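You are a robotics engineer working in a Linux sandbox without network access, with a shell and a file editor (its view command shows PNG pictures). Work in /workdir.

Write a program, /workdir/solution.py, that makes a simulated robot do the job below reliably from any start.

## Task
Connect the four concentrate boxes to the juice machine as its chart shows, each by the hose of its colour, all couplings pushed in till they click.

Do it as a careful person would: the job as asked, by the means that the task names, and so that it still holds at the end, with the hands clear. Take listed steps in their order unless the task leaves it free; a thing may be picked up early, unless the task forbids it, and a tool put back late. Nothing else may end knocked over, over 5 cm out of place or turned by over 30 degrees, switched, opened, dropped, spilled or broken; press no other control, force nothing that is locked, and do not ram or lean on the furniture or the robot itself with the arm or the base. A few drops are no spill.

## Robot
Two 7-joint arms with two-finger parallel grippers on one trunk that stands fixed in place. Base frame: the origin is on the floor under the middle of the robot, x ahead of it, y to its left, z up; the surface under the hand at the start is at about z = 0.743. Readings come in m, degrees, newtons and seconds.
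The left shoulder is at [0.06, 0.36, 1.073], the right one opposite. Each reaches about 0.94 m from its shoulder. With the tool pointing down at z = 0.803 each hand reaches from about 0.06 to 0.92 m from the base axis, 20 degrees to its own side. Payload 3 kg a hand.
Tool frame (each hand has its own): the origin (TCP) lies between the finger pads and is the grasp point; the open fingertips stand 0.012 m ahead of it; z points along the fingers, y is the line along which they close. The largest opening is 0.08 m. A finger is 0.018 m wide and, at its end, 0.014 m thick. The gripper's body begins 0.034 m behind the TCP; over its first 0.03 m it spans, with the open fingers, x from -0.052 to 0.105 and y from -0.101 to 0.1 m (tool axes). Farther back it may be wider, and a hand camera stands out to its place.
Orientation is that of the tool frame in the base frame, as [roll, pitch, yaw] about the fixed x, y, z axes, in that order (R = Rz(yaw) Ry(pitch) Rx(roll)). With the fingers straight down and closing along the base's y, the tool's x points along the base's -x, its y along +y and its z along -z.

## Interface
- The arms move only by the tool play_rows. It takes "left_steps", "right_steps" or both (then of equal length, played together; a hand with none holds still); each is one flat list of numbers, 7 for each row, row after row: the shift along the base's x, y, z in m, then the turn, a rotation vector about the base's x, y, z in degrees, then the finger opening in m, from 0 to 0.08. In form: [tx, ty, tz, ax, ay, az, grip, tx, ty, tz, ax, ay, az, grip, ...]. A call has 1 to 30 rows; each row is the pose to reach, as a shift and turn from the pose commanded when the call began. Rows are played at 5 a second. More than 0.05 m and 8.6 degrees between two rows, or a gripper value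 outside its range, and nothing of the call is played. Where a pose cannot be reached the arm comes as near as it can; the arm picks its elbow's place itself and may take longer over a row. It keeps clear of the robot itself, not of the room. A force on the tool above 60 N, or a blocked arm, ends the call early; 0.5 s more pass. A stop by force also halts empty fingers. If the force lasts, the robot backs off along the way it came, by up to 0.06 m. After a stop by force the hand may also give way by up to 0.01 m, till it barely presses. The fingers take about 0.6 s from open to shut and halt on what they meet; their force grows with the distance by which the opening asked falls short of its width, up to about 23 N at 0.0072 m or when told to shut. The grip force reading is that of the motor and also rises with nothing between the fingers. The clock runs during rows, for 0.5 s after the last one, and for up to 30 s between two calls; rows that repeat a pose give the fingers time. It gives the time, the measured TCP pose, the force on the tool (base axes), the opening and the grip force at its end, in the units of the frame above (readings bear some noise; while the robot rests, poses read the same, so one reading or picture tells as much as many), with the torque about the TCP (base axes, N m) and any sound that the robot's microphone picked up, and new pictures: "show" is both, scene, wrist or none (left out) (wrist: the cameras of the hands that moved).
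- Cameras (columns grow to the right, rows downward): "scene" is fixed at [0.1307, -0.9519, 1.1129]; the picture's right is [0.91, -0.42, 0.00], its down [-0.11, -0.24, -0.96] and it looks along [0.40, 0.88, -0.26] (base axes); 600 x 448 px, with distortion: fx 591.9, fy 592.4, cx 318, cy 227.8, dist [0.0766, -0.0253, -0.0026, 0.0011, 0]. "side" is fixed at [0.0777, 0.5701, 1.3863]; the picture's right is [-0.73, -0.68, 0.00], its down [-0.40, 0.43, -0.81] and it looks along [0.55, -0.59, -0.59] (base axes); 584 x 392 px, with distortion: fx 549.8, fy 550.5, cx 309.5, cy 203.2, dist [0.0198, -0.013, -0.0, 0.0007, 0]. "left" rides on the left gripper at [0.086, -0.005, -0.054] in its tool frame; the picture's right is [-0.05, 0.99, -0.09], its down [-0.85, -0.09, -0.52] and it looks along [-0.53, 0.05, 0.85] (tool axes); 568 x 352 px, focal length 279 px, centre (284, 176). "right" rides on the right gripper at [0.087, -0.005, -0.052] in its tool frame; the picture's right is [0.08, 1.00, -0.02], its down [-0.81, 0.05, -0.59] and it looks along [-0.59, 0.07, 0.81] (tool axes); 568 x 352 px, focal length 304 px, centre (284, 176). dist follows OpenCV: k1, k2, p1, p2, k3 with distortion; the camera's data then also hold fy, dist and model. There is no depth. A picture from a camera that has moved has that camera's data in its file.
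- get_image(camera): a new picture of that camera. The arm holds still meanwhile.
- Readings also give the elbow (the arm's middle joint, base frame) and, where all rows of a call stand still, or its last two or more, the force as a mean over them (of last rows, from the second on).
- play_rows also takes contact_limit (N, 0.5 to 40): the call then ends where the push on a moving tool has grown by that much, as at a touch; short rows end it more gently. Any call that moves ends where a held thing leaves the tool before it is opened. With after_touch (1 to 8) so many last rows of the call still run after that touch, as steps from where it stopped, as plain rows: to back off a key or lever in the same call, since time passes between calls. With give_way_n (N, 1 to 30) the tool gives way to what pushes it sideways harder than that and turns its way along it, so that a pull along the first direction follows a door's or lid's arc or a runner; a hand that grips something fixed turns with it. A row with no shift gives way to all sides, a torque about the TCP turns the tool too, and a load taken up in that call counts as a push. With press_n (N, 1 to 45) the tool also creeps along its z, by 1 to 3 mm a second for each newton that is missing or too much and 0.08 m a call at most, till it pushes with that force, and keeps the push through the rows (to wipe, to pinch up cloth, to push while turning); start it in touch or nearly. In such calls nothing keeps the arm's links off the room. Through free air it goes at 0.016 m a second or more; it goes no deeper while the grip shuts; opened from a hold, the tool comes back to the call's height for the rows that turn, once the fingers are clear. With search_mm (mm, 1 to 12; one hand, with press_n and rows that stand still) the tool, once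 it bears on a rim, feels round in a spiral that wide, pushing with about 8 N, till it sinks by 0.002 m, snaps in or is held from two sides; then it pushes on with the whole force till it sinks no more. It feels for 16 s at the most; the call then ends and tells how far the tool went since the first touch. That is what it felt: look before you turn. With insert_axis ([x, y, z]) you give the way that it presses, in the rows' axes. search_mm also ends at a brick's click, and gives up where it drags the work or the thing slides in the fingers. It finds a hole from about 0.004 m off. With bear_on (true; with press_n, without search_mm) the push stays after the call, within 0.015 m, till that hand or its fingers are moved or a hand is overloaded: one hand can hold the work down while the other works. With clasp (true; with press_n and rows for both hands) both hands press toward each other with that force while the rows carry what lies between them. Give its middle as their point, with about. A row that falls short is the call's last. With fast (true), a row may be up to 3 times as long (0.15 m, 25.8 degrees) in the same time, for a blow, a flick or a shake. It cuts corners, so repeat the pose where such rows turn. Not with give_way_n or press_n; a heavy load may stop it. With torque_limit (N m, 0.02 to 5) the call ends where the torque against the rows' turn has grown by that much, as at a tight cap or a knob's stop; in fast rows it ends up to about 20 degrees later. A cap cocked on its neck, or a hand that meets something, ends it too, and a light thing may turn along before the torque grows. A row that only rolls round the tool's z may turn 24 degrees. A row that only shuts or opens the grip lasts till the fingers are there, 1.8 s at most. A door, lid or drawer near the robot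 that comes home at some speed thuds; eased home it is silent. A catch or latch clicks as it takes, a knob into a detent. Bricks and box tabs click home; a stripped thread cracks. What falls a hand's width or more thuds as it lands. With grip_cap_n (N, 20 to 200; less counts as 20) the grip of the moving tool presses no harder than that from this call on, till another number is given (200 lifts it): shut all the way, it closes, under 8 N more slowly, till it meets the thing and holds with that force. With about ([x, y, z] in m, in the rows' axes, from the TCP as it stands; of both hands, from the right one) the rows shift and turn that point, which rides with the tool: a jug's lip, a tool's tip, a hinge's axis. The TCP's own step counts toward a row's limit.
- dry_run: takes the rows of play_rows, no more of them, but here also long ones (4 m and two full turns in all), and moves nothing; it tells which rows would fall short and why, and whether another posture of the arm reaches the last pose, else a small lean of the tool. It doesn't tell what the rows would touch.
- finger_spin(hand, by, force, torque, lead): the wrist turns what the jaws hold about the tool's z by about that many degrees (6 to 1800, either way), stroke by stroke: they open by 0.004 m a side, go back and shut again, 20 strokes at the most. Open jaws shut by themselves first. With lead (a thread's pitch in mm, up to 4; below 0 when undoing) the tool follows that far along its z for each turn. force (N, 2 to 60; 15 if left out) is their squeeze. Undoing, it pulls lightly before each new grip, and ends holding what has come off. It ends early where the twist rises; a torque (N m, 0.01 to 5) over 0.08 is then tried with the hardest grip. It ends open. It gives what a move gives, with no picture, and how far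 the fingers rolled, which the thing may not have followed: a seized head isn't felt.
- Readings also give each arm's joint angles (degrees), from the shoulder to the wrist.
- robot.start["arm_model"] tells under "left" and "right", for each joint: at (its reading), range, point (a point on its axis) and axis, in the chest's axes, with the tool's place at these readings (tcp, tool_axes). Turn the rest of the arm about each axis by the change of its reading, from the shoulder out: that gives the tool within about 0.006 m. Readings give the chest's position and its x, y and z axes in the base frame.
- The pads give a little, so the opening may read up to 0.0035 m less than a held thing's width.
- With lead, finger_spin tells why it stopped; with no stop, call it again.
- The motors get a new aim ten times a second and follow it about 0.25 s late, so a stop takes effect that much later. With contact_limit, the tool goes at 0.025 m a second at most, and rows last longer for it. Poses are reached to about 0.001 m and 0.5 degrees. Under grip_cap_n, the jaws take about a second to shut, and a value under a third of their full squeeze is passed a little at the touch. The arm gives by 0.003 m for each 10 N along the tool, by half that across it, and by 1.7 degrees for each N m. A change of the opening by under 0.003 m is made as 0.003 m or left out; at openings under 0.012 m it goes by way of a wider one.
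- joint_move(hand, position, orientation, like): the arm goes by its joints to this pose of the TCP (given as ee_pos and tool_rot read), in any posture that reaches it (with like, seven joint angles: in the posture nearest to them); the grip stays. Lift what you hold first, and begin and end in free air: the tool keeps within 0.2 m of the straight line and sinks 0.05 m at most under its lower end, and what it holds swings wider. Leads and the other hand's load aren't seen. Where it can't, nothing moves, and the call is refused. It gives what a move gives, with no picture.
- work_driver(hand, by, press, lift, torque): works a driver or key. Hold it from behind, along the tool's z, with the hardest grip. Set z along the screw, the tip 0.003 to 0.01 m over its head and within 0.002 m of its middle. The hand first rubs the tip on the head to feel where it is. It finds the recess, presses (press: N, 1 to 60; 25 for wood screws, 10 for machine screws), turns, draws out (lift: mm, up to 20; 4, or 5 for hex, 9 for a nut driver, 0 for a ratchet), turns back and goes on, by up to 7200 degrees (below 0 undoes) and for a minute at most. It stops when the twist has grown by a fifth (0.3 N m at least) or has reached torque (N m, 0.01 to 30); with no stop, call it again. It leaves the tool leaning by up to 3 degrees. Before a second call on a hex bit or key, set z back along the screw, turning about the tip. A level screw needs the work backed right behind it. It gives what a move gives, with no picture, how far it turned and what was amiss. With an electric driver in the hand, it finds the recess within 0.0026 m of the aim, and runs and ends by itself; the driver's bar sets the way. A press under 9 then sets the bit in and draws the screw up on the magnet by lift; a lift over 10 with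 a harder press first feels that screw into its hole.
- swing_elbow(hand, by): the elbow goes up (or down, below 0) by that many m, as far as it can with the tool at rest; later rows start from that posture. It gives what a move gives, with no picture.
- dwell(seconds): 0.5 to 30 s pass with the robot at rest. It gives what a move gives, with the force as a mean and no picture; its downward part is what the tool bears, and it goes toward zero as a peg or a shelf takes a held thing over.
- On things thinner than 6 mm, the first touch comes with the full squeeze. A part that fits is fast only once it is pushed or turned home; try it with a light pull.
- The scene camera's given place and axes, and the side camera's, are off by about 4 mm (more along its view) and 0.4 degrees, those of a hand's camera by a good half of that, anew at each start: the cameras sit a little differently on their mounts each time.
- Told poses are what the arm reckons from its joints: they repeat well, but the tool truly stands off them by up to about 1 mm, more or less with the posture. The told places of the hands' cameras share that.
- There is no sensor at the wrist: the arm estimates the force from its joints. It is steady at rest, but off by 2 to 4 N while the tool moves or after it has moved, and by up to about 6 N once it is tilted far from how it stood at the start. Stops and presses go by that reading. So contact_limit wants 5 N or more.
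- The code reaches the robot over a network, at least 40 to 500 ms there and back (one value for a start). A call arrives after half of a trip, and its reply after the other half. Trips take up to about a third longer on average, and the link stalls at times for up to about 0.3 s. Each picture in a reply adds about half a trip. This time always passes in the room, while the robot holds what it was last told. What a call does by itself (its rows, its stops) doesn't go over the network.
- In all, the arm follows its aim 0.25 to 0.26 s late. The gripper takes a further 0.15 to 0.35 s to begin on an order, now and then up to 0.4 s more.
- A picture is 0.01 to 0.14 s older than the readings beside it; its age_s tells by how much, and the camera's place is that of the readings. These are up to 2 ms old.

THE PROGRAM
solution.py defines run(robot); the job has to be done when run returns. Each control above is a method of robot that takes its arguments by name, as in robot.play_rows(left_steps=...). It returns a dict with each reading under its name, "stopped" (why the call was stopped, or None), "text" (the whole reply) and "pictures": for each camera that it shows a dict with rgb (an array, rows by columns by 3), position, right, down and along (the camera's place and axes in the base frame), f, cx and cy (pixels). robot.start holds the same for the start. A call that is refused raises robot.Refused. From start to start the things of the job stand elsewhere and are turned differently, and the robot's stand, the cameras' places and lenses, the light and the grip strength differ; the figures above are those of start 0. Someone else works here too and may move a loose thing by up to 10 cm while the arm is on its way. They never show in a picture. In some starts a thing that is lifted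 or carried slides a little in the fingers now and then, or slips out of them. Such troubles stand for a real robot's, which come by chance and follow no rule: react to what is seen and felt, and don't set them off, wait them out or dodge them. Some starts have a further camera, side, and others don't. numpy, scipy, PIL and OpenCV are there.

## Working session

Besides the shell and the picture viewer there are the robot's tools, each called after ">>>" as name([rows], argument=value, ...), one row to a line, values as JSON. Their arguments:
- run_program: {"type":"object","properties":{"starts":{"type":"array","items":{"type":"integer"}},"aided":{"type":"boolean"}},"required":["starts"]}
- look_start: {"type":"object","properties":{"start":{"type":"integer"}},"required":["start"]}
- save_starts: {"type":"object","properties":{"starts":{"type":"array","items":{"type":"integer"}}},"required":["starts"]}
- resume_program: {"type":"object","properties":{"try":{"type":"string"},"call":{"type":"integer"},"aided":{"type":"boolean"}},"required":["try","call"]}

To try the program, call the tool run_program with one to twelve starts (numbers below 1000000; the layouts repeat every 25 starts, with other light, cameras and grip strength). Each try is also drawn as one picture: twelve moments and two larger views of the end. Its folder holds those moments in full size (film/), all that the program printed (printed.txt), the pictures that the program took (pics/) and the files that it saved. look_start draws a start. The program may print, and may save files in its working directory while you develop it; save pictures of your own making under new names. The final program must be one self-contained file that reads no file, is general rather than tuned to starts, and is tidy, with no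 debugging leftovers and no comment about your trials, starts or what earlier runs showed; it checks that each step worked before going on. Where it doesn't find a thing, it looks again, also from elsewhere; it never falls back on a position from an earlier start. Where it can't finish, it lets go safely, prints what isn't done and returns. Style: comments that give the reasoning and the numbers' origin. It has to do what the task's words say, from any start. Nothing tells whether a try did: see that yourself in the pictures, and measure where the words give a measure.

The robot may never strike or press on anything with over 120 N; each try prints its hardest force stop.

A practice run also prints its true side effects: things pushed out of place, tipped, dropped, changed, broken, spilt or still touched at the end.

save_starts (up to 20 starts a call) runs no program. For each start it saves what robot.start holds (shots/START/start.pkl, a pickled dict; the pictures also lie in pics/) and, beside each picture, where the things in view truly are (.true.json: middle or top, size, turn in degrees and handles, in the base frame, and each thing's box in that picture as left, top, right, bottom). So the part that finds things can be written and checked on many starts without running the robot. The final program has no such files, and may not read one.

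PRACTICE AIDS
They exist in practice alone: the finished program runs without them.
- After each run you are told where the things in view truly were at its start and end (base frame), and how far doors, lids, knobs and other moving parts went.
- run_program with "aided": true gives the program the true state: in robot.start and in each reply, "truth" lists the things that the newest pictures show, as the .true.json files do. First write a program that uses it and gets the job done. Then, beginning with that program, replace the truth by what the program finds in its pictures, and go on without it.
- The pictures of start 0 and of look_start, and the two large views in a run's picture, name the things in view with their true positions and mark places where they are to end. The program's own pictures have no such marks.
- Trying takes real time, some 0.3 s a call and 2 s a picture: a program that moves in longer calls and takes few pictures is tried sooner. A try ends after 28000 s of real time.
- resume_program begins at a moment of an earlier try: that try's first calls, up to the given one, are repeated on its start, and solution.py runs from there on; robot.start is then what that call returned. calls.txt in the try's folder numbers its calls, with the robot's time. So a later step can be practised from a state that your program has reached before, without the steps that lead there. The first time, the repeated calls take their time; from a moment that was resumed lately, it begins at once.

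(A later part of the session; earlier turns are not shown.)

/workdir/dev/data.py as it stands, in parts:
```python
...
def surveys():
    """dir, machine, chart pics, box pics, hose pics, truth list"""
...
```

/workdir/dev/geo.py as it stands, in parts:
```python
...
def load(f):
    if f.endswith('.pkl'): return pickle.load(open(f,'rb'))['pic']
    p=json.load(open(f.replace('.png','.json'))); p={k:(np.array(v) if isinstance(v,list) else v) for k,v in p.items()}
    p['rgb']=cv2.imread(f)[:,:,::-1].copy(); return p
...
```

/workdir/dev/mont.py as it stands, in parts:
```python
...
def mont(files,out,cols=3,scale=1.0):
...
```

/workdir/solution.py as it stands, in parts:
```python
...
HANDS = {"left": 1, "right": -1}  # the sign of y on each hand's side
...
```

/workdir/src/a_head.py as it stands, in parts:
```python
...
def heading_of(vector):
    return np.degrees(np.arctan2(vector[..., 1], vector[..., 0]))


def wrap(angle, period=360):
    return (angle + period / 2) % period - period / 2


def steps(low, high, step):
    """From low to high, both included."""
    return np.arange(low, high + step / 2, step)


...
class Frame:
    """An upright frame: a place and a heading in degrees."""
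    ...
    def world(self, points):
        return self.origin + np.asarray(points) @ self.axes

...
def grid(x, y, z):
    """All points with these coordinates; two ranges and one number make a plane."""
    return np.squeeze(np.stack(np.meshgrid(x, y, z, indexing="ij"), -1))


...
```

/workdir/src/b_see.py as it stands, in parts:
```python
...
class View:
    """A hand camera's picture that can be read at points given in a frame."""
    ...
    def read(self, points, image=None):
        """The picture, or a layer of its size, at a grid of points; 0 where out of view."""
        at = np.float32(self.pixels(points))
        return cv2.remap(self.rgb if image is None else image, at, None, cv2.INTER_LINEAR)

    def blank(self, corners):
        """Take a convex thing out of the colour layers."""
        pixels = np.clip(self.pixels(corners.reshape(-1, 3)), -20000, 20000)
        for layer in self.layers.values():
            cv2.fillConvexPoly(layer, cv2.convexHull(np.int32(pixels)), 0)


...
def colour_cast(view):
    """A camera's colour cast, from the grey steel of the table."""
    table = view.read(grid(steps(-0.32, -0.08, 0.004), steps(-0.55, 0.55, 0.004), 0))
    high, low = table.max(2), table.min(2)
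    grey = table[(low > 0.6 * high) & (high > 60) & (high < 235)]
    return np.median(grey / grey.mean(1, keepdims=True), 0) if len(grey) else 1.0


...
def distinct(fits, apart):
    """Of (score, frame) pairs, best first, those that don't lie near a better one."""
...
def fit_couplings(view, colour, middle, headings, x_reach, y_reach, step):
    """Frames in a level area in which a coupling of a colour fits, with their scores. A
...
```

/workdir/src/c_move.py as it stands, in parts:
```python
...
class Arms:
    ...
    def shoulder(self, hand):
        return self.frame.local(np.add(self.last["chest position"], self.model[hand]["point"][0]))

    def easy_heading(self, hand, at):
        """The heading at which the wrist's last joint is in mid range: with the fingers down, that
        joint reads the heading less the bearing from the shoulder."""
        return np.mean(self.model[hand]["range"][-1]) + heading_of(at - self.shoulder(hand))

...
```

```bash
cd /workdir && for f in dev/lib.py dev/data.py dev/t2.py dev/t3.py dev/t4.py dev/mont.py; do echo "== $f"; cat $f; done; echo; tail -60 solution.py; ls runs/011_start301 runs/011_start301/*/ | head -50; ls runs/004_start3 runs/008_start3
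```

```text
== dev/lib.py
from data import *
for f in sorted(glob.glob('src/[a-z]_*.py')): exec(compile(open(f).read(),f,'exec'))
from mont import mont
log=print
BGR=dict(zip(COLOURS,((0,110,255),(0,210,210),(0,170,0),(200,0,160))))
class FakeRobot: start=pickle.load(open('shots/0/start.pkl','rb'))
== dev/data.py
import sys,time,pickle,glob; sys.path.insert(0,'dev')
NAME={'orange':'orange','yellow':'pineapple','green':'apple','purple':'grape'}
def surveys():
    """dir, machine, chart pics, box pics, hose pics, truth list"""
    M=pickle.load(open('view/m009.pkl','rb'))
    for d in sorted(glob.glob('runs/009_*')+glob.glob('runs/011_*')):
        P=[pickle.load(open(f,'rb')) for f in sorted(glob.glob(d+'/p0*.pkl'))]
        if len(P)<6: continue
        T={(t['name'],tuple(round(x,2) for x in t['centre'])):t for p in P for t in p['truth']}.values()
        p=[x['pic'] for x in P]
        if '009_' in d: yield d,M[d],p[2:4],p[0:2],p[4:6],list(T)
        else: yield d,P[3]['note']['machine'],p[0:2],p[2:4],p[4:6],list(T)
== dev/t2.py
from lib import *
B={}
for d,m,ch,bx,ho,T in surveys():
    m=Frame(*m); casts=[colour_cast(View(p,m)) for p in ho]
    ch,bx,ho=[[View(p,m,c) for p,c in zip(x,casts)] for x in(ch,bx,ho)]
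    print(d[-3:],''.join(map(str,read_chart(ch).values())),end=' ')
    B[d[-3:]]=((m.origin,m.heading),{c:(b.origin,b.heading) for c,b in find_boxes(bx).items()})
pickle.dump(B,open('view/boxes.pkl','wb'))
== dev/t3.py
from data import *
exec(open('src/a_head.py').read()+open('src/b_see.py').read())
ims=[np.full((420,600,3),255,np.uint8) for _ in range(3)]
for d,m,ch,bx,ho,T in surveys():
    m=Frame(*m)
    for side in(0,1):
        p=ho[side]; v=View(p)
        raw=v.read(m.grid(steps(-.32,-.08,.004),steps(-.55,.55,.004),0),p['rgb'].astype(np.float32))
        hi,lo=raw.max(2),raw.min(2)
        g=raw[(lo>.6*hi)&(hi>60)&(hi<=235)]; cast=np.median(g/g.mean(1,keepdims=True),0)
        def hs(p,g):
            raw=View(p).read(g,p['rgb'].astype(np.float32))
            h,s,val=cv2.split(cv2.cvtColor((raw/(cast+(1-cast)*(raw/255)**12)).astype(np.float32),cv2.COLOR_RGB2HSV))
            k=(s>.3)&(s*val>30)&(h<80)
            return (np.median(h[k]),np.median(raw[...,0][k])) if k.sum()>10 else None
        for t in T:
            c={'orange':(0,100,255),'yellow':(0,160,0),'pineapple':(0,160,0)}.get(t['name'].split()[0])
            if c is None or 'hose' in t['name'] or (m.local(t['centre'])[1]>0)!=(side==0): continue
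            if 'box' in t['name']:
                f=Frame(np.array(t['centre']),t['yaw']+90)
                L=[(0,hs(bx[side],f.grid(steps(-.06,.06,.004),steps(.03,.045,.003),.095))),(1,hs(bx[side],f.grid(steps(-.04,.04,.004),steps(-.03,.03,.003),-.02)))]
            else: L=[(2,hs(p,Frame(np.array(t['centre']),0).grid(steps(-.012,.012,.001),steps(-.012,.012,.001),0)))]
            for k,r in L:
                if r: cv2.circle(ims[k],(int(r[1]*2.3),int(420-(r[0]-10)*7)),3,c,-1)
for im in ims:
    for h in range(20,70,5): y=420-(h-10)*7; cv2.line(im,(0,y),(600,y),(200,200,200)); cv2.putText(im,str(h),(0,y),0,.4,(0,0,0))
    for x in range(50,256,50): cv2.putText(im,str(x),(int(x*2.3)-10,415),0,.4,(0,0,0))
cv2.imwrite('view/b.png',np.hstack(ims))
== dev/t4.py
from lib import *
B=pickle.load(open('view/boxes.pkl','rb')); ims=[]
for k,(m,bs) in B.items():
    a=Arms(FakeRobot); a.frame=Frame(*m); boxes={c:Frame(*b) for c,b in bs.items()}; ports=dict(zip(COLOURS,(1,2,3,0)))
    im=np.full((170,600,3),255,np.uint8); px=lambda p:(int(300-p[1]*480),int(100-p[0]*480))
    def draw(b,c,t=1): cv2.polylines(im,[np.array([px(b.world([i*.08,j*.0525,0])) for i,j in((1,1),(1,-1),(-1,-1),(-1,1))])],True,c,t)
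    cv2.line(im,px((.165,.5)),px((.165,-.5)),(0,0,0)); cv2.rectangle(im,px((.049,.154)),px((.3,-.154)),(0,0,0))
    for c in boxes: draw(boxes[c],BGR[c],2)
    line=k; t0=time.time()
    for mv in(('orange','green'),('yellow','purple')):
        P=plan_pushes(a,boxes,mv,ports); line+=' ||'
        for n,p in enumerate(P):
            boxes[p.colour]=p.result; draw(p.result,BGR[p.colour]); cv2.polylines(im,[np.array([px(q.at) for q in p.path])],False,(255,0,0)); cv2.putText(im,str(n+1),px(p.path[0].at),0,.4,(0,0,0))
            line+=' %s%s t%d>%d'%(p.colour[0],p.hand[0].upper(),p.path[0].tilt,p.result.heading)
        if not all(is_backed(boxes[c].origin,boxes[c].heading) for c in mv): line+=' FAIL'
    print(line,'%.1fs'%(time.time()-t0)); cv2.putText(im,k,(280,20),0,.5,(0,0,0)); ims.append(im)
mont(ims,'view/b.png',3,1)
== dev/mont.py
import sys,cv2,numpy as np
def mont(files,out,cols=3,scale=1.0):
    ims=[cv2.imread(f) if isinstance(f,str) else f for f in files]
    h=max(i.shape[0] for i in ims);w=max(i.shape[1] for i in ims)
    rows=(len(ims)+cols-1)//cols
    M=np.zeros((rows*h,cols*w,3),np.uint8)
    for k,i in enumerate(ims):
        M[(k//cols)*h:(k//cols)*h+i.shape[0],(k%cols)*w:(k%cols)*w+i.shape[1]]=i
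        if isinstance(files[k],str): cv2.putText(M,'/'.join(files[k].split('/')[-3:]),((k%cols)*w+3,(k//cols)*h+12),0,0.4,(0,255,255),1)
    if scale!=1: M=cv2.resize(M,None,fx=scale,fy=scale,interpolation=cv2.INTER_CUBIC if scale>1 else cv2.INTER_AREA)
    cv2.imwrite(out,M)
if __name__=='__main__':
    mont(sys.argv[4:],sys.argv[1],int(sys.argv[2]),float(sys.argv[3]))

                        self.opening[hand])]
            self.last = self.robot.play_rows(**call, **options)
            trace_call(self, paths, options)  #dev
            if self.last["stopped"]:
                return False
        return True

    def move(self, hand, *path, **options):
        return self.play({hand: path}, **options)

    def grip(self, hand, opening):
        self.opening[hand] = opening
        self.move(hand, hold=1)

    def picture(self, hand):
        reply = self.robot.get_image(camera=hand)
        trace_picture(self, hand, reply)  #dev
        return reply["pictures"][hand]


def unwound(hand, heading):
    """The same heading, as the number that the hand's wrist gets to without passing its limit."""
    return MID_HEADING[hand] + wrap(heading - MID_HEADING[hand])


def camera_pose(place, heading, tilt):
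    """The tool pose that puts the hand's camera at a place."""
    pose = Pose(np.asarray(place), heading, tilt)
    return pose.shifted(-pose.rotation.apply([0.086, -0.005, -0.053]))




import sys, pickle, time
_out = sys.stdout
_log = open('log.txt', 'w', buffering=1)
_n = [0, 0]
np.set_printoptions(precision=4, suppress=True, linewidth=200)
def log(*a): print(*a, file=_log)
def trace_call(arms, paths, options):
    l = arms.last; _n[1] += 1
    extra = [x[:150] for x in l['text'].split('\n') if not x.startswith(('left', 'right', 'chest', 'clock', 'pictures', 'truth', 'stopped')) or 'reach' in x[:40] or 'clear' in x[:80]]
    for h in paths:
        p = arms.pose(h)
        miss = np.linalg.norm(paths[h][-1].at - p.at) if len(paths[h]) else 0
        log(f"  c{_n[1]} t{l['clock']} {h[0]}", p.at, '%.0f %.0f %.0f' % (p.heading, p.tilt, p.roll), 'F', l[h + '_force'], 'gap', l[h + '_finger_gap'],
            'MISS %.3f' % miss if miss > .004 and not l['stopped'] else '', {k: v for k, v in options.items() if k != 'insert_axis'} or '', (l['stopped'] or '').split('): ')[-1][:60], extra or '')
def trace_picture(arms, hand, reply):
    _n[0] += 1; _n[1] += 1
    log(f'  c{_n[1]} picture p{_n[0]:03d}_{hand}')
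    pickle.dump({'pic': reply['pictures'][hand], 'truth': reply.get('truth'), 'state': {k: v for k, v in arms.last.items() if k not in ('pictures', 'truth')}, 'note': dict(NOTE)}, open(f'p{_n[0]:03d}_{hand}.pkl', 'wb'))
NOTE = {}
def run(robot):
    a=Arms(robot)
    a.play({h:[Pose(np.array([.45,s*.24,1.15]),-s*22,38)] for h,s in HANDS.items()})
    sc,m=find_machine([View(a.picture(h)) for h in HANDS]); log(sc,m)
    NOTE['machine']=(m.origin,m.heading)
    for tilt in (17,-7):
        a.play({h:[camera_pose(m.world([-.36,s*.27,.5]),m.heading,tilt)] for h,s in HANDS.items()})
        for h in HANDS: a.picture(h)
runs/011_start301:
calls.txt
film
film.png
log.txt
p001_left.pkl
p002_right.pkl
p003_left.pkl
p004_right.pkl
p005_left.pkl
p006_right.pkl
pics
printed.txt
solution.py

runs/011_start301/film/:
00_0s.png
01_0s.png
02_0s.png
03_15s.png
04_15s.png
05_15s.png
06_15s.png
07_15s.png
08_15s.png
09_20s.png
10_20s.png
11_20s.png

runs/011_start301/pics/:
000_left.json
000_left.png
000_right.json
000_right.png
000_scene.json
000_scene.png
000_side.json
000_side.png
002_left.json
002_left.png
003_right.json
003_right.png
006_left.json
006_left.png
007_right.json
007_right.png
009_left.json
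009_left.png
010_right.json
010_right.png
runs/004_start3:
calls.txt
film
film.png
p01_left.pkl
p02_right.pkl
p03_right.pkl
p04_right.pkl
p05_right.pkl
p06_right.pkl
p07_left.pkl
p08_left.pkl
p09_left.pkl
p10_left.pkl
p11_left.pkl
p12_scene.pkl
p13_side.pkl
pics
printed.txt
solution.py

runs/008_start3:
calls.txt
film
film.png
log.txt
p01_left.pkl
p02_left.pkl
p03_scene.pkl
p04_side.pkl
p05_left.pkl
p06_left.pkl
p07_left.pkl
p08_left.pkl
p09_left.pkl
p10_right.pkl
p11_right.pkl
pics
printed.txt
solution.py
```

View /workdir/start0/pics/000_side.png

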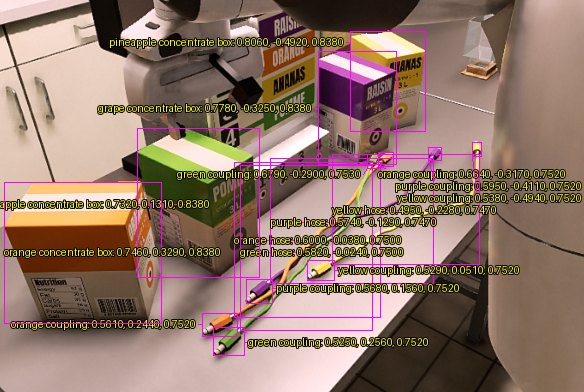

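```bash
cd /workdir && cat > dev/build.sh <<'EOF'
#!/bin/bash
# dev build: sources + logging tail (+ optional extra file); "final" strips the dev lines
cd /workdir
if [ "$1" = final ]; then
  cat src/[a-z]_*.py | grep -v '#dev$' | sed -e :a -e '/^\n*$/{$d;N;ba' -e '}' > solution.py
else
  cat src/[a-z]_*.py src/dev_tail.py $1 > solution.py
fi
python -m py_compile solution.py && wc -l solution.py; rm -rf __pycache__
EOF
chmod +x dev/build.sh
python - <<'EOF'
import sys,pickle,glob,cv2,numpy as np
sys.path.insert(0,'dev')
from mont import mont
ims=[]
for f in sorted(glob.glob('runs/004_start3/p0[3-9]*.pkl'))[:6]+sorted(glob.glob('runs/008_start3/p0[125]*.pkl')):
    p=pickle.load(open(f,'rb')); p=p.get('pic',p)
    im=cv2.cvtColor(np.asarray(p['rgb']),cv2.COLOR_RGB2BGR).copy(); cv2.putText(im,f[5:],(3,340),0,.5,(0,255,255)); ims.append(im)
mont(ims,'view/b.png',3,.8)
m=pickle.load(open('shots/0/start.pkl','rb'))['arm_model']
for h in m: print(h, m[h]['range'], m[h]['at'], np.round(m[h]['axis'],2).tolist(), np.round(m[h]['point'],3).tolist()) if isinstance(m[h],dict) else print(h,m[h])
EOF
```

```text
left [[-164.0, 164.0], [-99.0, 99.0], [-164.0, 164.0], [6.0, 174.0], [-164.0, 164.0], [-33.0, 179.0], [-209.0, 119.0]] [13.22, 13.56, 5.64, 105.71, -1.52, 60.8, 19.45] [[0.0, 0.0, -1.0], [0.23, 0.97, 0.0], [-0.23, 0.05, -0.97], [0.32, 0.95, -0.02], [-0.82, 0.29, 0.49], [0.33, 0.94, 0.0], [-0.0, 0.0, 1.0]] [[0.06, 0.36, 0.0], [0.06, 0.36, 0.0], [0.132, 0.343, 0.307], [0.208, 0.317, 0.288], [0.563, 0.194, 0.173], [0.563, 0.194, 0.173], [0.646, 0.165, 0.066]]
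right [[-164.0, 164.0], [-99.0, 99.0], [-164.0, 164.0], [6.0, 174.0], [-164.0, 164.0], [-33.0, 179.0], [-209.0, 119.0]] [-3.93, -12.76, -0.45, 127.39, -0.12, 65.38, -4.35] [[0.0, 0.0, 1.0], [0.07, 1.0, 0.0], [-0.22, 0.02, 0.98], [0.08, 1.0, 0.0], [0.91, -0.07, -0.42], [0.08, 1.0, -0.0], [-0.0, -0.0, -1.0]] [[0.06, -0.36, 0.0], [0.06, -0.36, 0.0], [-0.01, -0.355, 0.308], [0.071, -0.361, 0.326], [0.453, -0.39, 0.241], [0.453, -0.39, 0.241], [0.541, -0.397, 0.134]]
```

View /workdir/view/b.png

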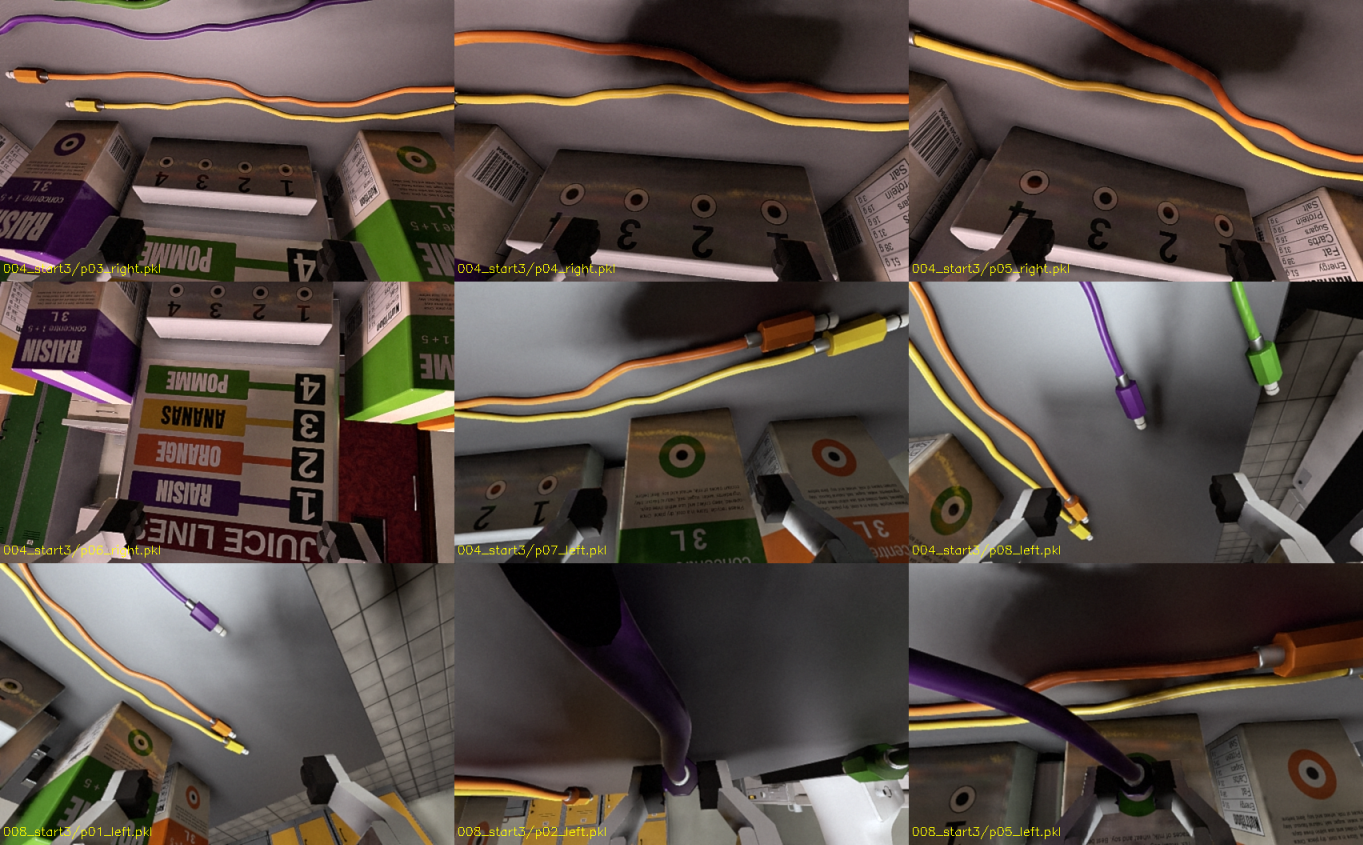

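```bash
cd /workdir && python - <<'EOF'
import re
s=open('src/c_move.py').read()
s=s.replace('''        joint reads the heading less the bearing from the shoulder."""
        return np.mean(self.model[hand]["range"][-1]) + heading_of(at - self.shoulder(hand))''','''        joint reads the heading less the bearing from the shoulder, mirrored on the right."""
        return HANDS[hand] * np.mean(self.model[hand]["range"][-1]) + heading_of(at - self.shoulder(hand))''')
open('src/c_move.py','w').write(s)
EOF
cat > dev/t5.py <<'EOF'
from lib import *
B=pickle.load(open('view/boxes.pkl','rb')); ims=[]; C={}
for d,m,ch,bx,ho,T in surveys():
    k=d[-3:]; m=Frame(*m); boxes={c:Frame(*b) for c,b in B[k][1].items()}
    views=[View(p,m,colour_cast(View(p,m))) for p in ho]
    g=grid(steps(-.38,.06,.002)[::-1],steps(-.5,.5,.002)[::-1],.005)
    im=np.where(g[...,1:2]>0,views[0].read(g),views[1].read(g)); im=cv2.cvtColor(np.uint8(np.clip(im,0,255)),cv2.COLOR_RGB2BGR)
    px=lambda p:(int((.5-p[1])*500),int((.06-p[0])*500))
    for v in views:
        for b in boxes.values(): v.blank(b.world(grid([-.084,.084],[-.056,.056],[.015,.195])))
        v.blank(grid([.045,.4],[-.16,.16],[.05,.44]))
    C[k]={}
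    for c in COLOURS:
        f=distinct([f for v,s in zip(views,(1,-1)) for f in fit_couplings(v,c,np.array([-.15,s*.28,.009]),steps(0,345,15),.22,.32,.002)],.03)[:2]
        C[k][c]=[(s,x.origin,x.heading) for s,x in f]
    cv2.line(im,px((-.11,.5)),px((-.11,-.5)),(0,0,255)); cv2.putText(im,k+' %.2f %.2f %.0f'%(*m.origin[:2],m.heading),(170,15),0,.5,(0,255,255)); ims.append(im)
pickle.dump(C,open('view/coup.pkl','wb'))
A=np.array([(o[0],abs(o[1]),abs(wrap(h))) for k in C for c in C[k] for s,o,h in C[k][c]])
print(np.percentile(A,[0,2,5,10,20,50,80,90,95,98,100],axis=0).T.round(3))
mont(ims,'view/b.png',4,.9)
EOF
python dev/t5.py
```

```text
[[-3.30e-01 -3.12e-01 -2.96e-01 -2.68e-01 -2.50e-01 -1.68e-01 -1.00e-01
  -6.80e-02 -6.00e-02 -4.20e-02 -2.80e-02]
 [ 1.08e-01  1.31e-01  1.44e-01  1.66e-01  1.96e-01  2.78e-01  3.56e-01
   3.86e-01  4.08e-01  4.17e-01  4.26e-01]
 [ 4.50e+01  5.46e+01  6.00e+01  6.00e+01  7.50e+01  9.00e+01  1.05e+02
   1.05e+02  1.20e+02  1.20e+02  1.35e+02]]
```

View /workdir/view/b.png

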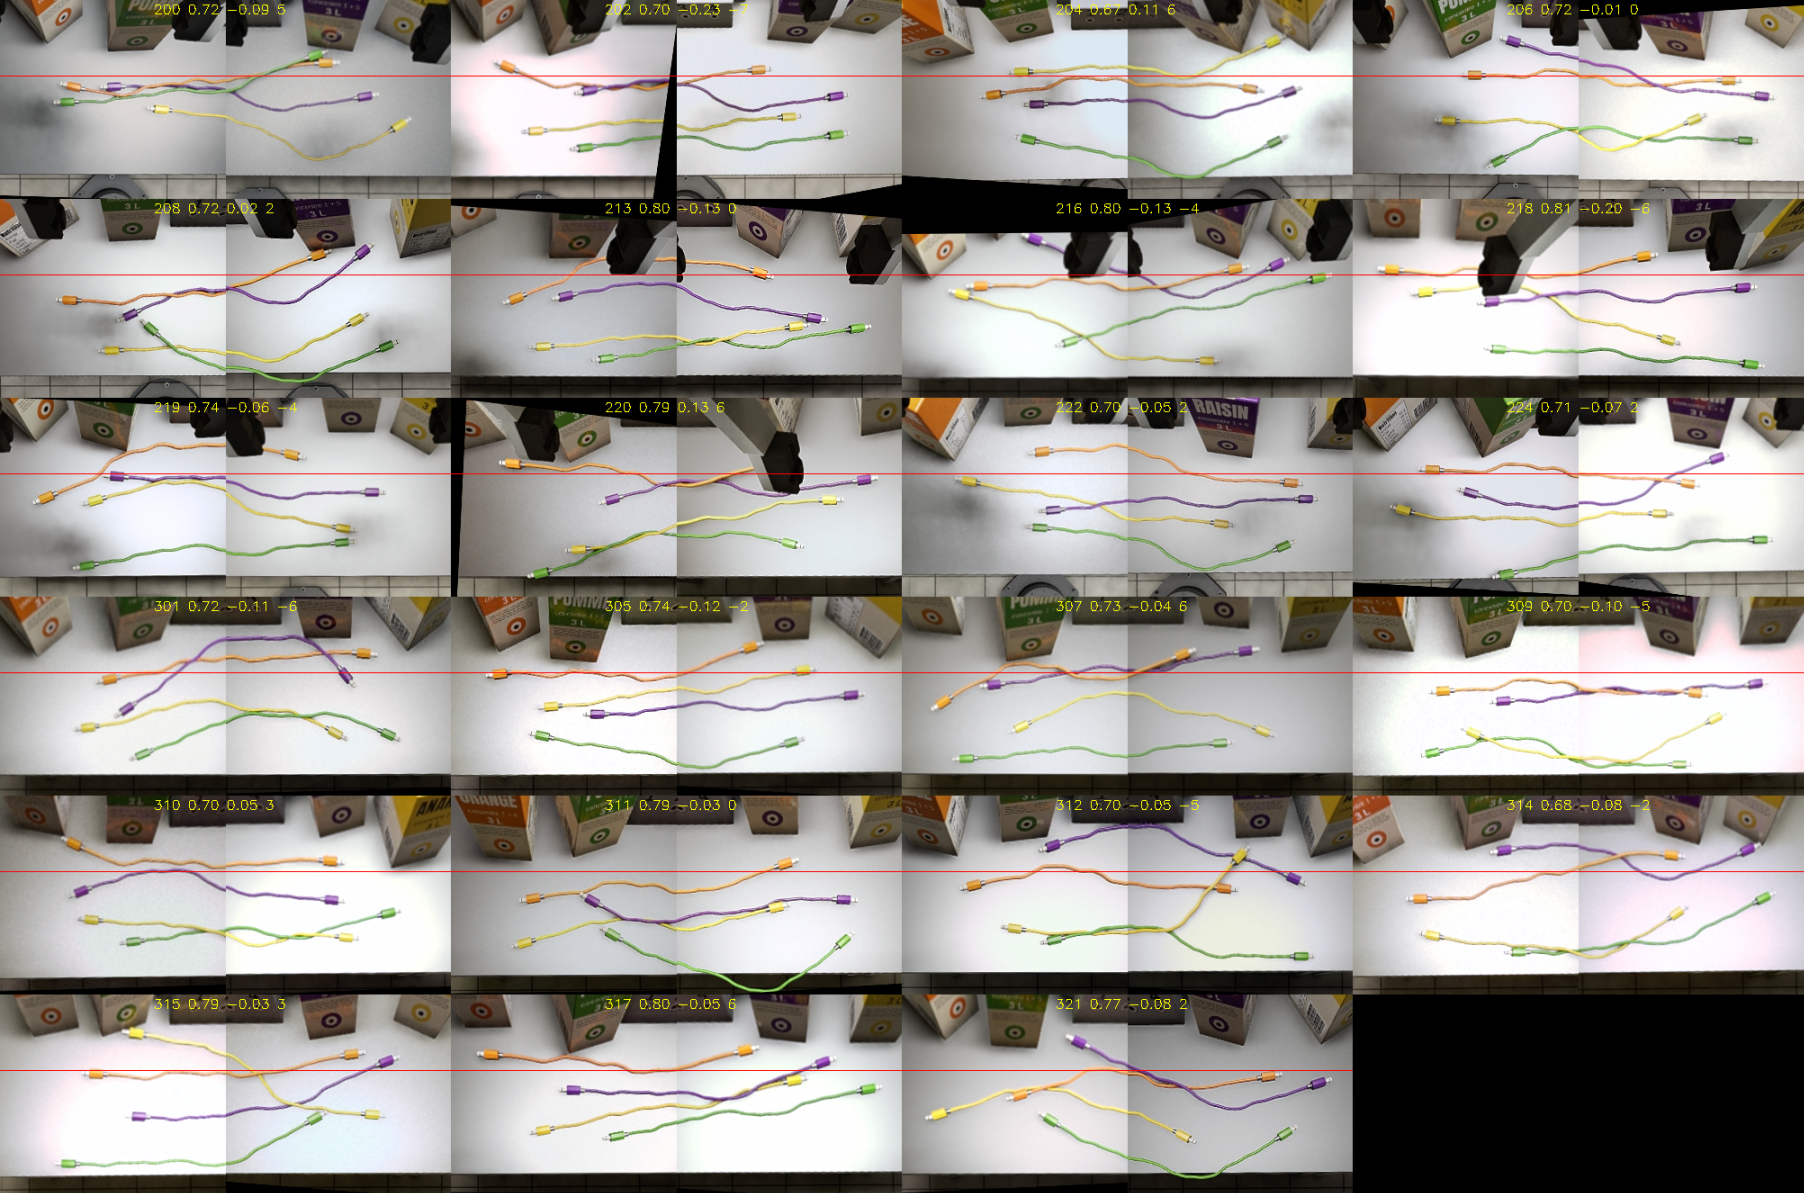

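```bash
cd /workdir && sed -n '/^def run/,$p' runs/008_start3/solution.py | cut -c1-220; cut -c1-330 runs/008_start3/log.txt | head -40; grep -h -i -A6 "dry" runs/00[2-7]*/printed.txt runs/00[2-7]*/log.txt | head -20 | cut -c1-400
```

```text
def run(robot):
    b=Bot(robot); h='left'; T=30
    b.go(h,[.5,.1,.95],tool_R(60,0)); r=b.pic(h)
    c=np.array(max(tr(r,'purple coupling'),key=lambda t:t['centre'][1])['centre'])
    e=np.array(min(tr(r,'purple hose')[0]['corners'],key=lambda q:np.linalg.norm(q-c)))
    a=np.degrees(np.arctan2(*(c-e)[[1,0]])); print(a)
    c=c-hv(a)*.015
    b.go(h,c+Z*.1,tool_R(a,T),grip=.04); b.go(h,c+Z*.02,tool_R(a,T))
    b.go(h,c+Z*.0065,tool_R(a,T),contact_limit=6)
    b.go(h,grip=0,hold=2); print(tr(b.pic(h),'purple c')); b.pic('scene'); b.pic('side')
    b.go(h,c+Z*.08); 
    n=hv(4); s=np.array([0.747,0.147,0.791])-n*.08
    p=s-n*(0.043+0.005)+Z*.0065
    b.go(h,p-n*.05+Z*.02,tool_R(4,T))
    b.go(h,p,tool_R(4,T)); r=b.pic(h)
    c=np.array(max(tr(r,'purple coupling'),key=lambda t:t['centre'][1])['centre']); print(c, tr(r,'purple c'))
    p=b.pose(h)[0]+(s-n*.028-c)
    for i,dz in ((0,0),(4,0),(8,0),(8,1.5),(8,3),(8,4),(11,4),(14,4),(17,4),(20,4),(23,4),(26,4),(30,4)):
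        b.go(h,p+n*i*.001-Z*dz*.001,tool_R(4,T),v=.002,tag=f'in {i} {(b.pose(h)[0]-p)@n*1000:.1f}')
        if 'snap' in b.last['text']: break
    r=b.pic(h); print(tr(r,'purple c'),tr(r,'apple'))
    if 'snap' not in b.last['text']:
        for i in range(40,120,10):
            b.go(h,p+n*i*.001-Z*.001,tool_R(4,T),v=.004,contact_limit=12,tag=f'in {i} {(b.pose(h)[0]-p)@n*1000:.1f}')
            if 'snap' in b.last['text']: break
    r=b.pic(h); print(tr(r,'purple c'),tr(r,'apple'))
    b.go(h,grip=.04); b.go(h,b.pose(h)[0]-n*.04+Z*.06)
    if abs(robot.start['pictures']['left']['f']-262.6)<.1:
        b.go(h,[.55,.3,1.1],tool_R(0,0)); b.go(h,[.75,.45,1.2],tool_R(0,0)); b.pic(h); b.go(h,[.75,.65,1.1],tool_R(-50,0)); b.pic(h)
        h='right'; b.go(h,[.75,-.45,1.2],tool_R(0,0)); b.pic(h); b.go(h,[.7,-.75,1.1],tool_R(50,0)); b.pic(h)
go t 2.2 [0.4999, 0.0997, 0.9507] [180.0, 0.1, -120.1] F [0.3, -0.6, 1.7] T [-0.01, 0.14, 0.01] gap 0.08 0.2 stop  []
105.64224645720876
go t 5.5 [0.5005, 0.0529, 0.8495] [-179.8, 29.9, -74.1] F [0.8, -0.9, 1.3] T [0.16, -0.01, 0.01] gap 0.04 0.0 stop  []
go t 7.2 [0.4996, 0.0508, 0.7699] [179.7, 29.8, -74.4] F [1.1, -0.3, 0.8] T [0.13, 0.13, -0.01] gap 0.04 0.1 stop  []
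go t 8.4 [0.4999, 0.0515, 0.7565] [-179.8, 30.0, -74.2] F [0.4, -1.5, 2.2] T [0.18, 0.04, -0.02] gap 0.04 0.0 stop  []
go t 10.0 [0.4998, 0.0513, 0.7566] [-179.9, 30.3, -74.6] F [0.5, -2.1, 1.3] T [0.37, 0.07, -0.01] gap 0.0173 26.9 stop  []
[{'name': 'purple coupling', 'centre': [0.495, 0.066, 0.75], 'yaw': -68.0, 'tilt': 90, 'foot_top_z': [0.741, 0.759]}, {'name': 'purple coupling', 'centre': [0.574, -0.499, 0.75], 'yaw': -177.0, 'tilt': 90, 'foot_top_z': [0.741, 0.759]}]
go t 11.6 [0.5002, 0.0524, 0.8304] [-179.9, 30.3, -74.6] F [0.7, -0.6, 0.3] T [0.12, 0.09, -0.07] gap 0.0173 26.9 stop  []
go t 15.0 [0.5693, 0.1342, 0.8169] [-179.9, 29.9, -176.0] F [0.0, 0.1, 0.2] T [0.33, 0.22, 0.04] gap 0.0173 27.0 stop  []
go t 16.1 [0.6193, 0.1375, 0.7977] [-179.9, 29.9, -176.0] F [0.8, -0.1, -0.6] T [0.13, 0.15, 0.01] gap 0.0173 26.9 stop  []
[0.636 0.139 0.79 ] [{'name': 'purple coupling', 'centre': [0.636, 0.139, 0.79], 'yaw': -174.0, 'tilt': 89, 'foot_top_z': [0.781, 0.8]}, {'name': 'purple coupling', 'centre': [0.564, -0.361, 0.75], 'yaw': -166.0, 'tilt': 90, 'foot_top_z': [0.741, 0.759]}]
in 0 -3.3 t 17.3 [0.6223, 0.1385, 0.7984] [179.8, 30.3, -176.1] F [0.1, -0.2, -0.7] T [0.29, 0.13, -0.11] gap 0.0173 26.9 stop  []
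in 4 -0.2 t 18.5 [0.6261, 0.1386, 0.7984] [-179.9, 29.7, -175.9] F [-2.9, 0.0, -1.5] T [0.16, 0.22, -0.1] gap 0.0173 27.1 stop  []
in 8 3.6 t 19.7 [0.6292, 0.1384, 0.7982] [179.7, 29.7, -175.9] F [-4.7, 0.5, -1.7] T [0.09, 0.16, -0.07] gap 0.0173 26.9 stop  []
in 8 6.7 t 20.7 [0.6311, 0.1385, 0.7978] [-179.7, 30.2, -175.7] F [-5.7, 1.6, -0.1] T [0.25, 0.18, 0.06] gap 0.0173 27.6 stop  []
in 8 8.6 t 21.7 [0.6312, 0.1387, 0.7977] [179.9, 30.3, -176.2] F [-2.9, 1.3, 1.7] T [0.33, 0.05, 0.05] gap 0.0173 26.7 stop  []
in 8 8.7 t 22.7 [0.6312, 0.1385, 0.7967] [-179.8, 30.4, -175.7] F [-4.3, 1.4, 6.9] T [0.36, -0.03, 0.08] gap 0.0173 26.4 stop  []
in 11 8.7 t 23.7 [0.6313, 0.1388, 0.7951] [-179.9, 30.1, -175.9] F [-9.3, 4.7, 10.1] T [0.16, 0.12, 0.25] gap 0.0173 26.5 stop  []
in 14 8.8 t 25.1 [0.6326, 0.1383, 0.7952] [179.9, 29.2, -176.1] F [-20.9, 5.2, 12.1] T [0.14, 0.2, 0.24] gap 0.0174 27.0 stop  []
in 17 10.0 t 26.5 [0.6436, 0.138, 0.7938] [180.0, 30.1, -175.8] F [-8.9, -0.3, 6.8] T [0.15, 0.18, 0.14] gap 0.0178 27.0 stop  []
in 20 21.0 t 27.3 [0.6436, 0.1383, 0.7938] [-179.8, 30.1, -176.1] F [-5.7, -2.8, 6.2] T [0.12, 0.21, 0.1] gap 0.0175 26.8 stop  []
in 23 21.0 t 28.3 [0.6443, 0.139, 0.7938] [179.9, 29.9, -176.6] F [-7.5, -2.9, 4.5] T [0.31, -0.03, -0.04] gap 0.0175 27.6 stop  []
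in 26 21.8 t 29.6 [0.6479, 0.1401, 0.7937] [179.7, 30.0, -176.3] F [-8.3, -2.5, 2.5] T [0.24, 0.25, -0.16] gap 0.0175 27.3 stop  []
in 30 25.4 t 30.8 [0.6533, 0.1415, 0.7938] [179.7, 29.8, -175.9] F [-6.9, -2.0, -0.1] T [0.27, 0.09, 0.03] gap 0.0175 26.8 stop  []
[{'name': 'purple coupling', 'centre': [0.668, 0.142, 0.789], 'yaw': 10.0, 'tilt': 93, 'foot_top_z': [0.779, 0.8]}, {'name': 'purple coupling', 'centre': [0.561, -0.354, 0.75], 'yaw': -167.0, 'tilt': 90, 'foot_top_z': [0.741, 0.759]}] [{'name': 'apple concentrate box', 'centre': [0.766, 0.148, 0.836], 'yaw': -87.0, 'tilt': 0, 'f
in 40 30.9 t 32.2 [0.6618, 0.1415, 0.7951] [-179.9, 29.4, -175.7] F [-6.6, -0.8, -5.6] T [0.13, 0.3, -0.07] gap 0.0175 27.4 stop  []
in 50 39.4 t 33.4 [0.6728, 0.1421, 0.797] [179.8, 30.3, -176.3] F [-5.4, -0.8, -6.1] T [0.14, 0.33, -0.16] gap 0.0175 26.9 stop  []
in 60 50.4 t 34.8 [0.6782, 0.1415, 0.7977] [-179.8, 30.3, -175.9] F [-2.1, -0.3, -1.1] T [0.25, -0.05, 0.15] gap 0.0175 27.0 stop stopped in row 3 (left hand): the force on the tool changed by as much []
in 70 55.7 t 36.0 [0.6782, 0.1415, 0.7977] [-179.9, 30.3, -175.9] F [-1.8, -0.6, -0.5] T [0.25, -0.05, 0.16] gap 0.0175 26.8 stop stopped in row 3 (left hand): the force on the tool changed by as much []
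in 80 55.7 t 37.1 [0.6782, 0.1415, 0.7976] [-179.9, 30.3, -175.9] F [-0.5, -0.5, -1.2] T [0.26, -0.02, 0.16] gap 0.0175 26.9 stop stopped in row 3 (left hand): the force on the tool changed by as much []
in 90 55.7 t 38.3 [0.6782, 0.1415, 0.7976] [-179.9, 30.3, -175.9] F [-1.6, -0.3, -0.4] T [0.28, -0.02, 0.17] gap 0.0175 27.3 stop stopped in row 3 (left hand): the force on the tool changed by as much []
in 100 55.7 t 39.5 [0.6783, 0.1415, 0.7976] [-179.9, 30.2, -175.9] F [-0.7, -0.3, -1.2] T [0.16, -0.1, 0.17] gap 0.0175 27.1 stop stopped in row 3 (left hand): the force on the tool changed by as much []
in 110 55.8 t 40.6 [0.6783, 0.1415, 0.7976] [-179.9, 30.1, -175.9] F [-1.1, -0.3, -0.6] T [0.16, -0.04, 0.19] gap 0.0175 27.4 stop stopped in row 3 (left hand): the force on the tool changed by as much []
[{'name': 'purple coupling', 'centre': [0.692, 0.142, 0.792], 'yaw': -179.0, 'tilt': 87, 'foot_top_z': [0.781, 0.802]}, {'name': 'purple coupling', 'centre': [0.559, -0.348, 0.75], 'yaw': -169.0, 'tilt': 90, 'foot_top_z': [0.741, 0.759]}] [{'name': 'apple concentrate box', 'centre': [0.789, 0.149, 0.836], 'yaw': -87.0, 'tilt': 0
go t 42.0 [0.6784, 0.1415, 0.7977] [-179.9, 30.1, -175.9] F [-0.4, -0.1, -0.4] T [0.15, -0.07, 0.17] gap 0.0405 0.0 stop  []
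go t 43.2 [0.6381, 0.1386, 0.8567] [-179.9, 30.1, -175.9] F [0.0, -0.8, -0.7] T [0.43, 0.15, 0.06] gap 0.0405 0.1 stop  []
go t 45.4 [0.55, 0.3003, 1.1004] [-179.8, 0.0, 179.8] F [0.1, -1.1, 0.1] T [0.22, 0.04, 0.02] gap 0.0405 0.0 stop  []
go t 47.4 [0.7504, 0.4498, 1.2] [-180.0, -0.2, 179.8] F [-1.0, -0.4, 1.2] T [0.12, -0.15, -0.01] gap 0.0405 0.1 stop  []
go t 49.8 [0.7501, 0.6508, 1.1] [179.7, 0.0, 130.3] F [0.1, -0.8, 0.6] T [0.19, 0.17, -0.15] gap 0.0405 0.2 stop  []
go t 51.9 [0.7497, -0.4511, 1.1992] [-180.0, 0.0, 180.0] F [-0.7, -1.5, 1.8] T [0.06, 0.11, 0.11] gap 0.08 0.0 stop  []
```

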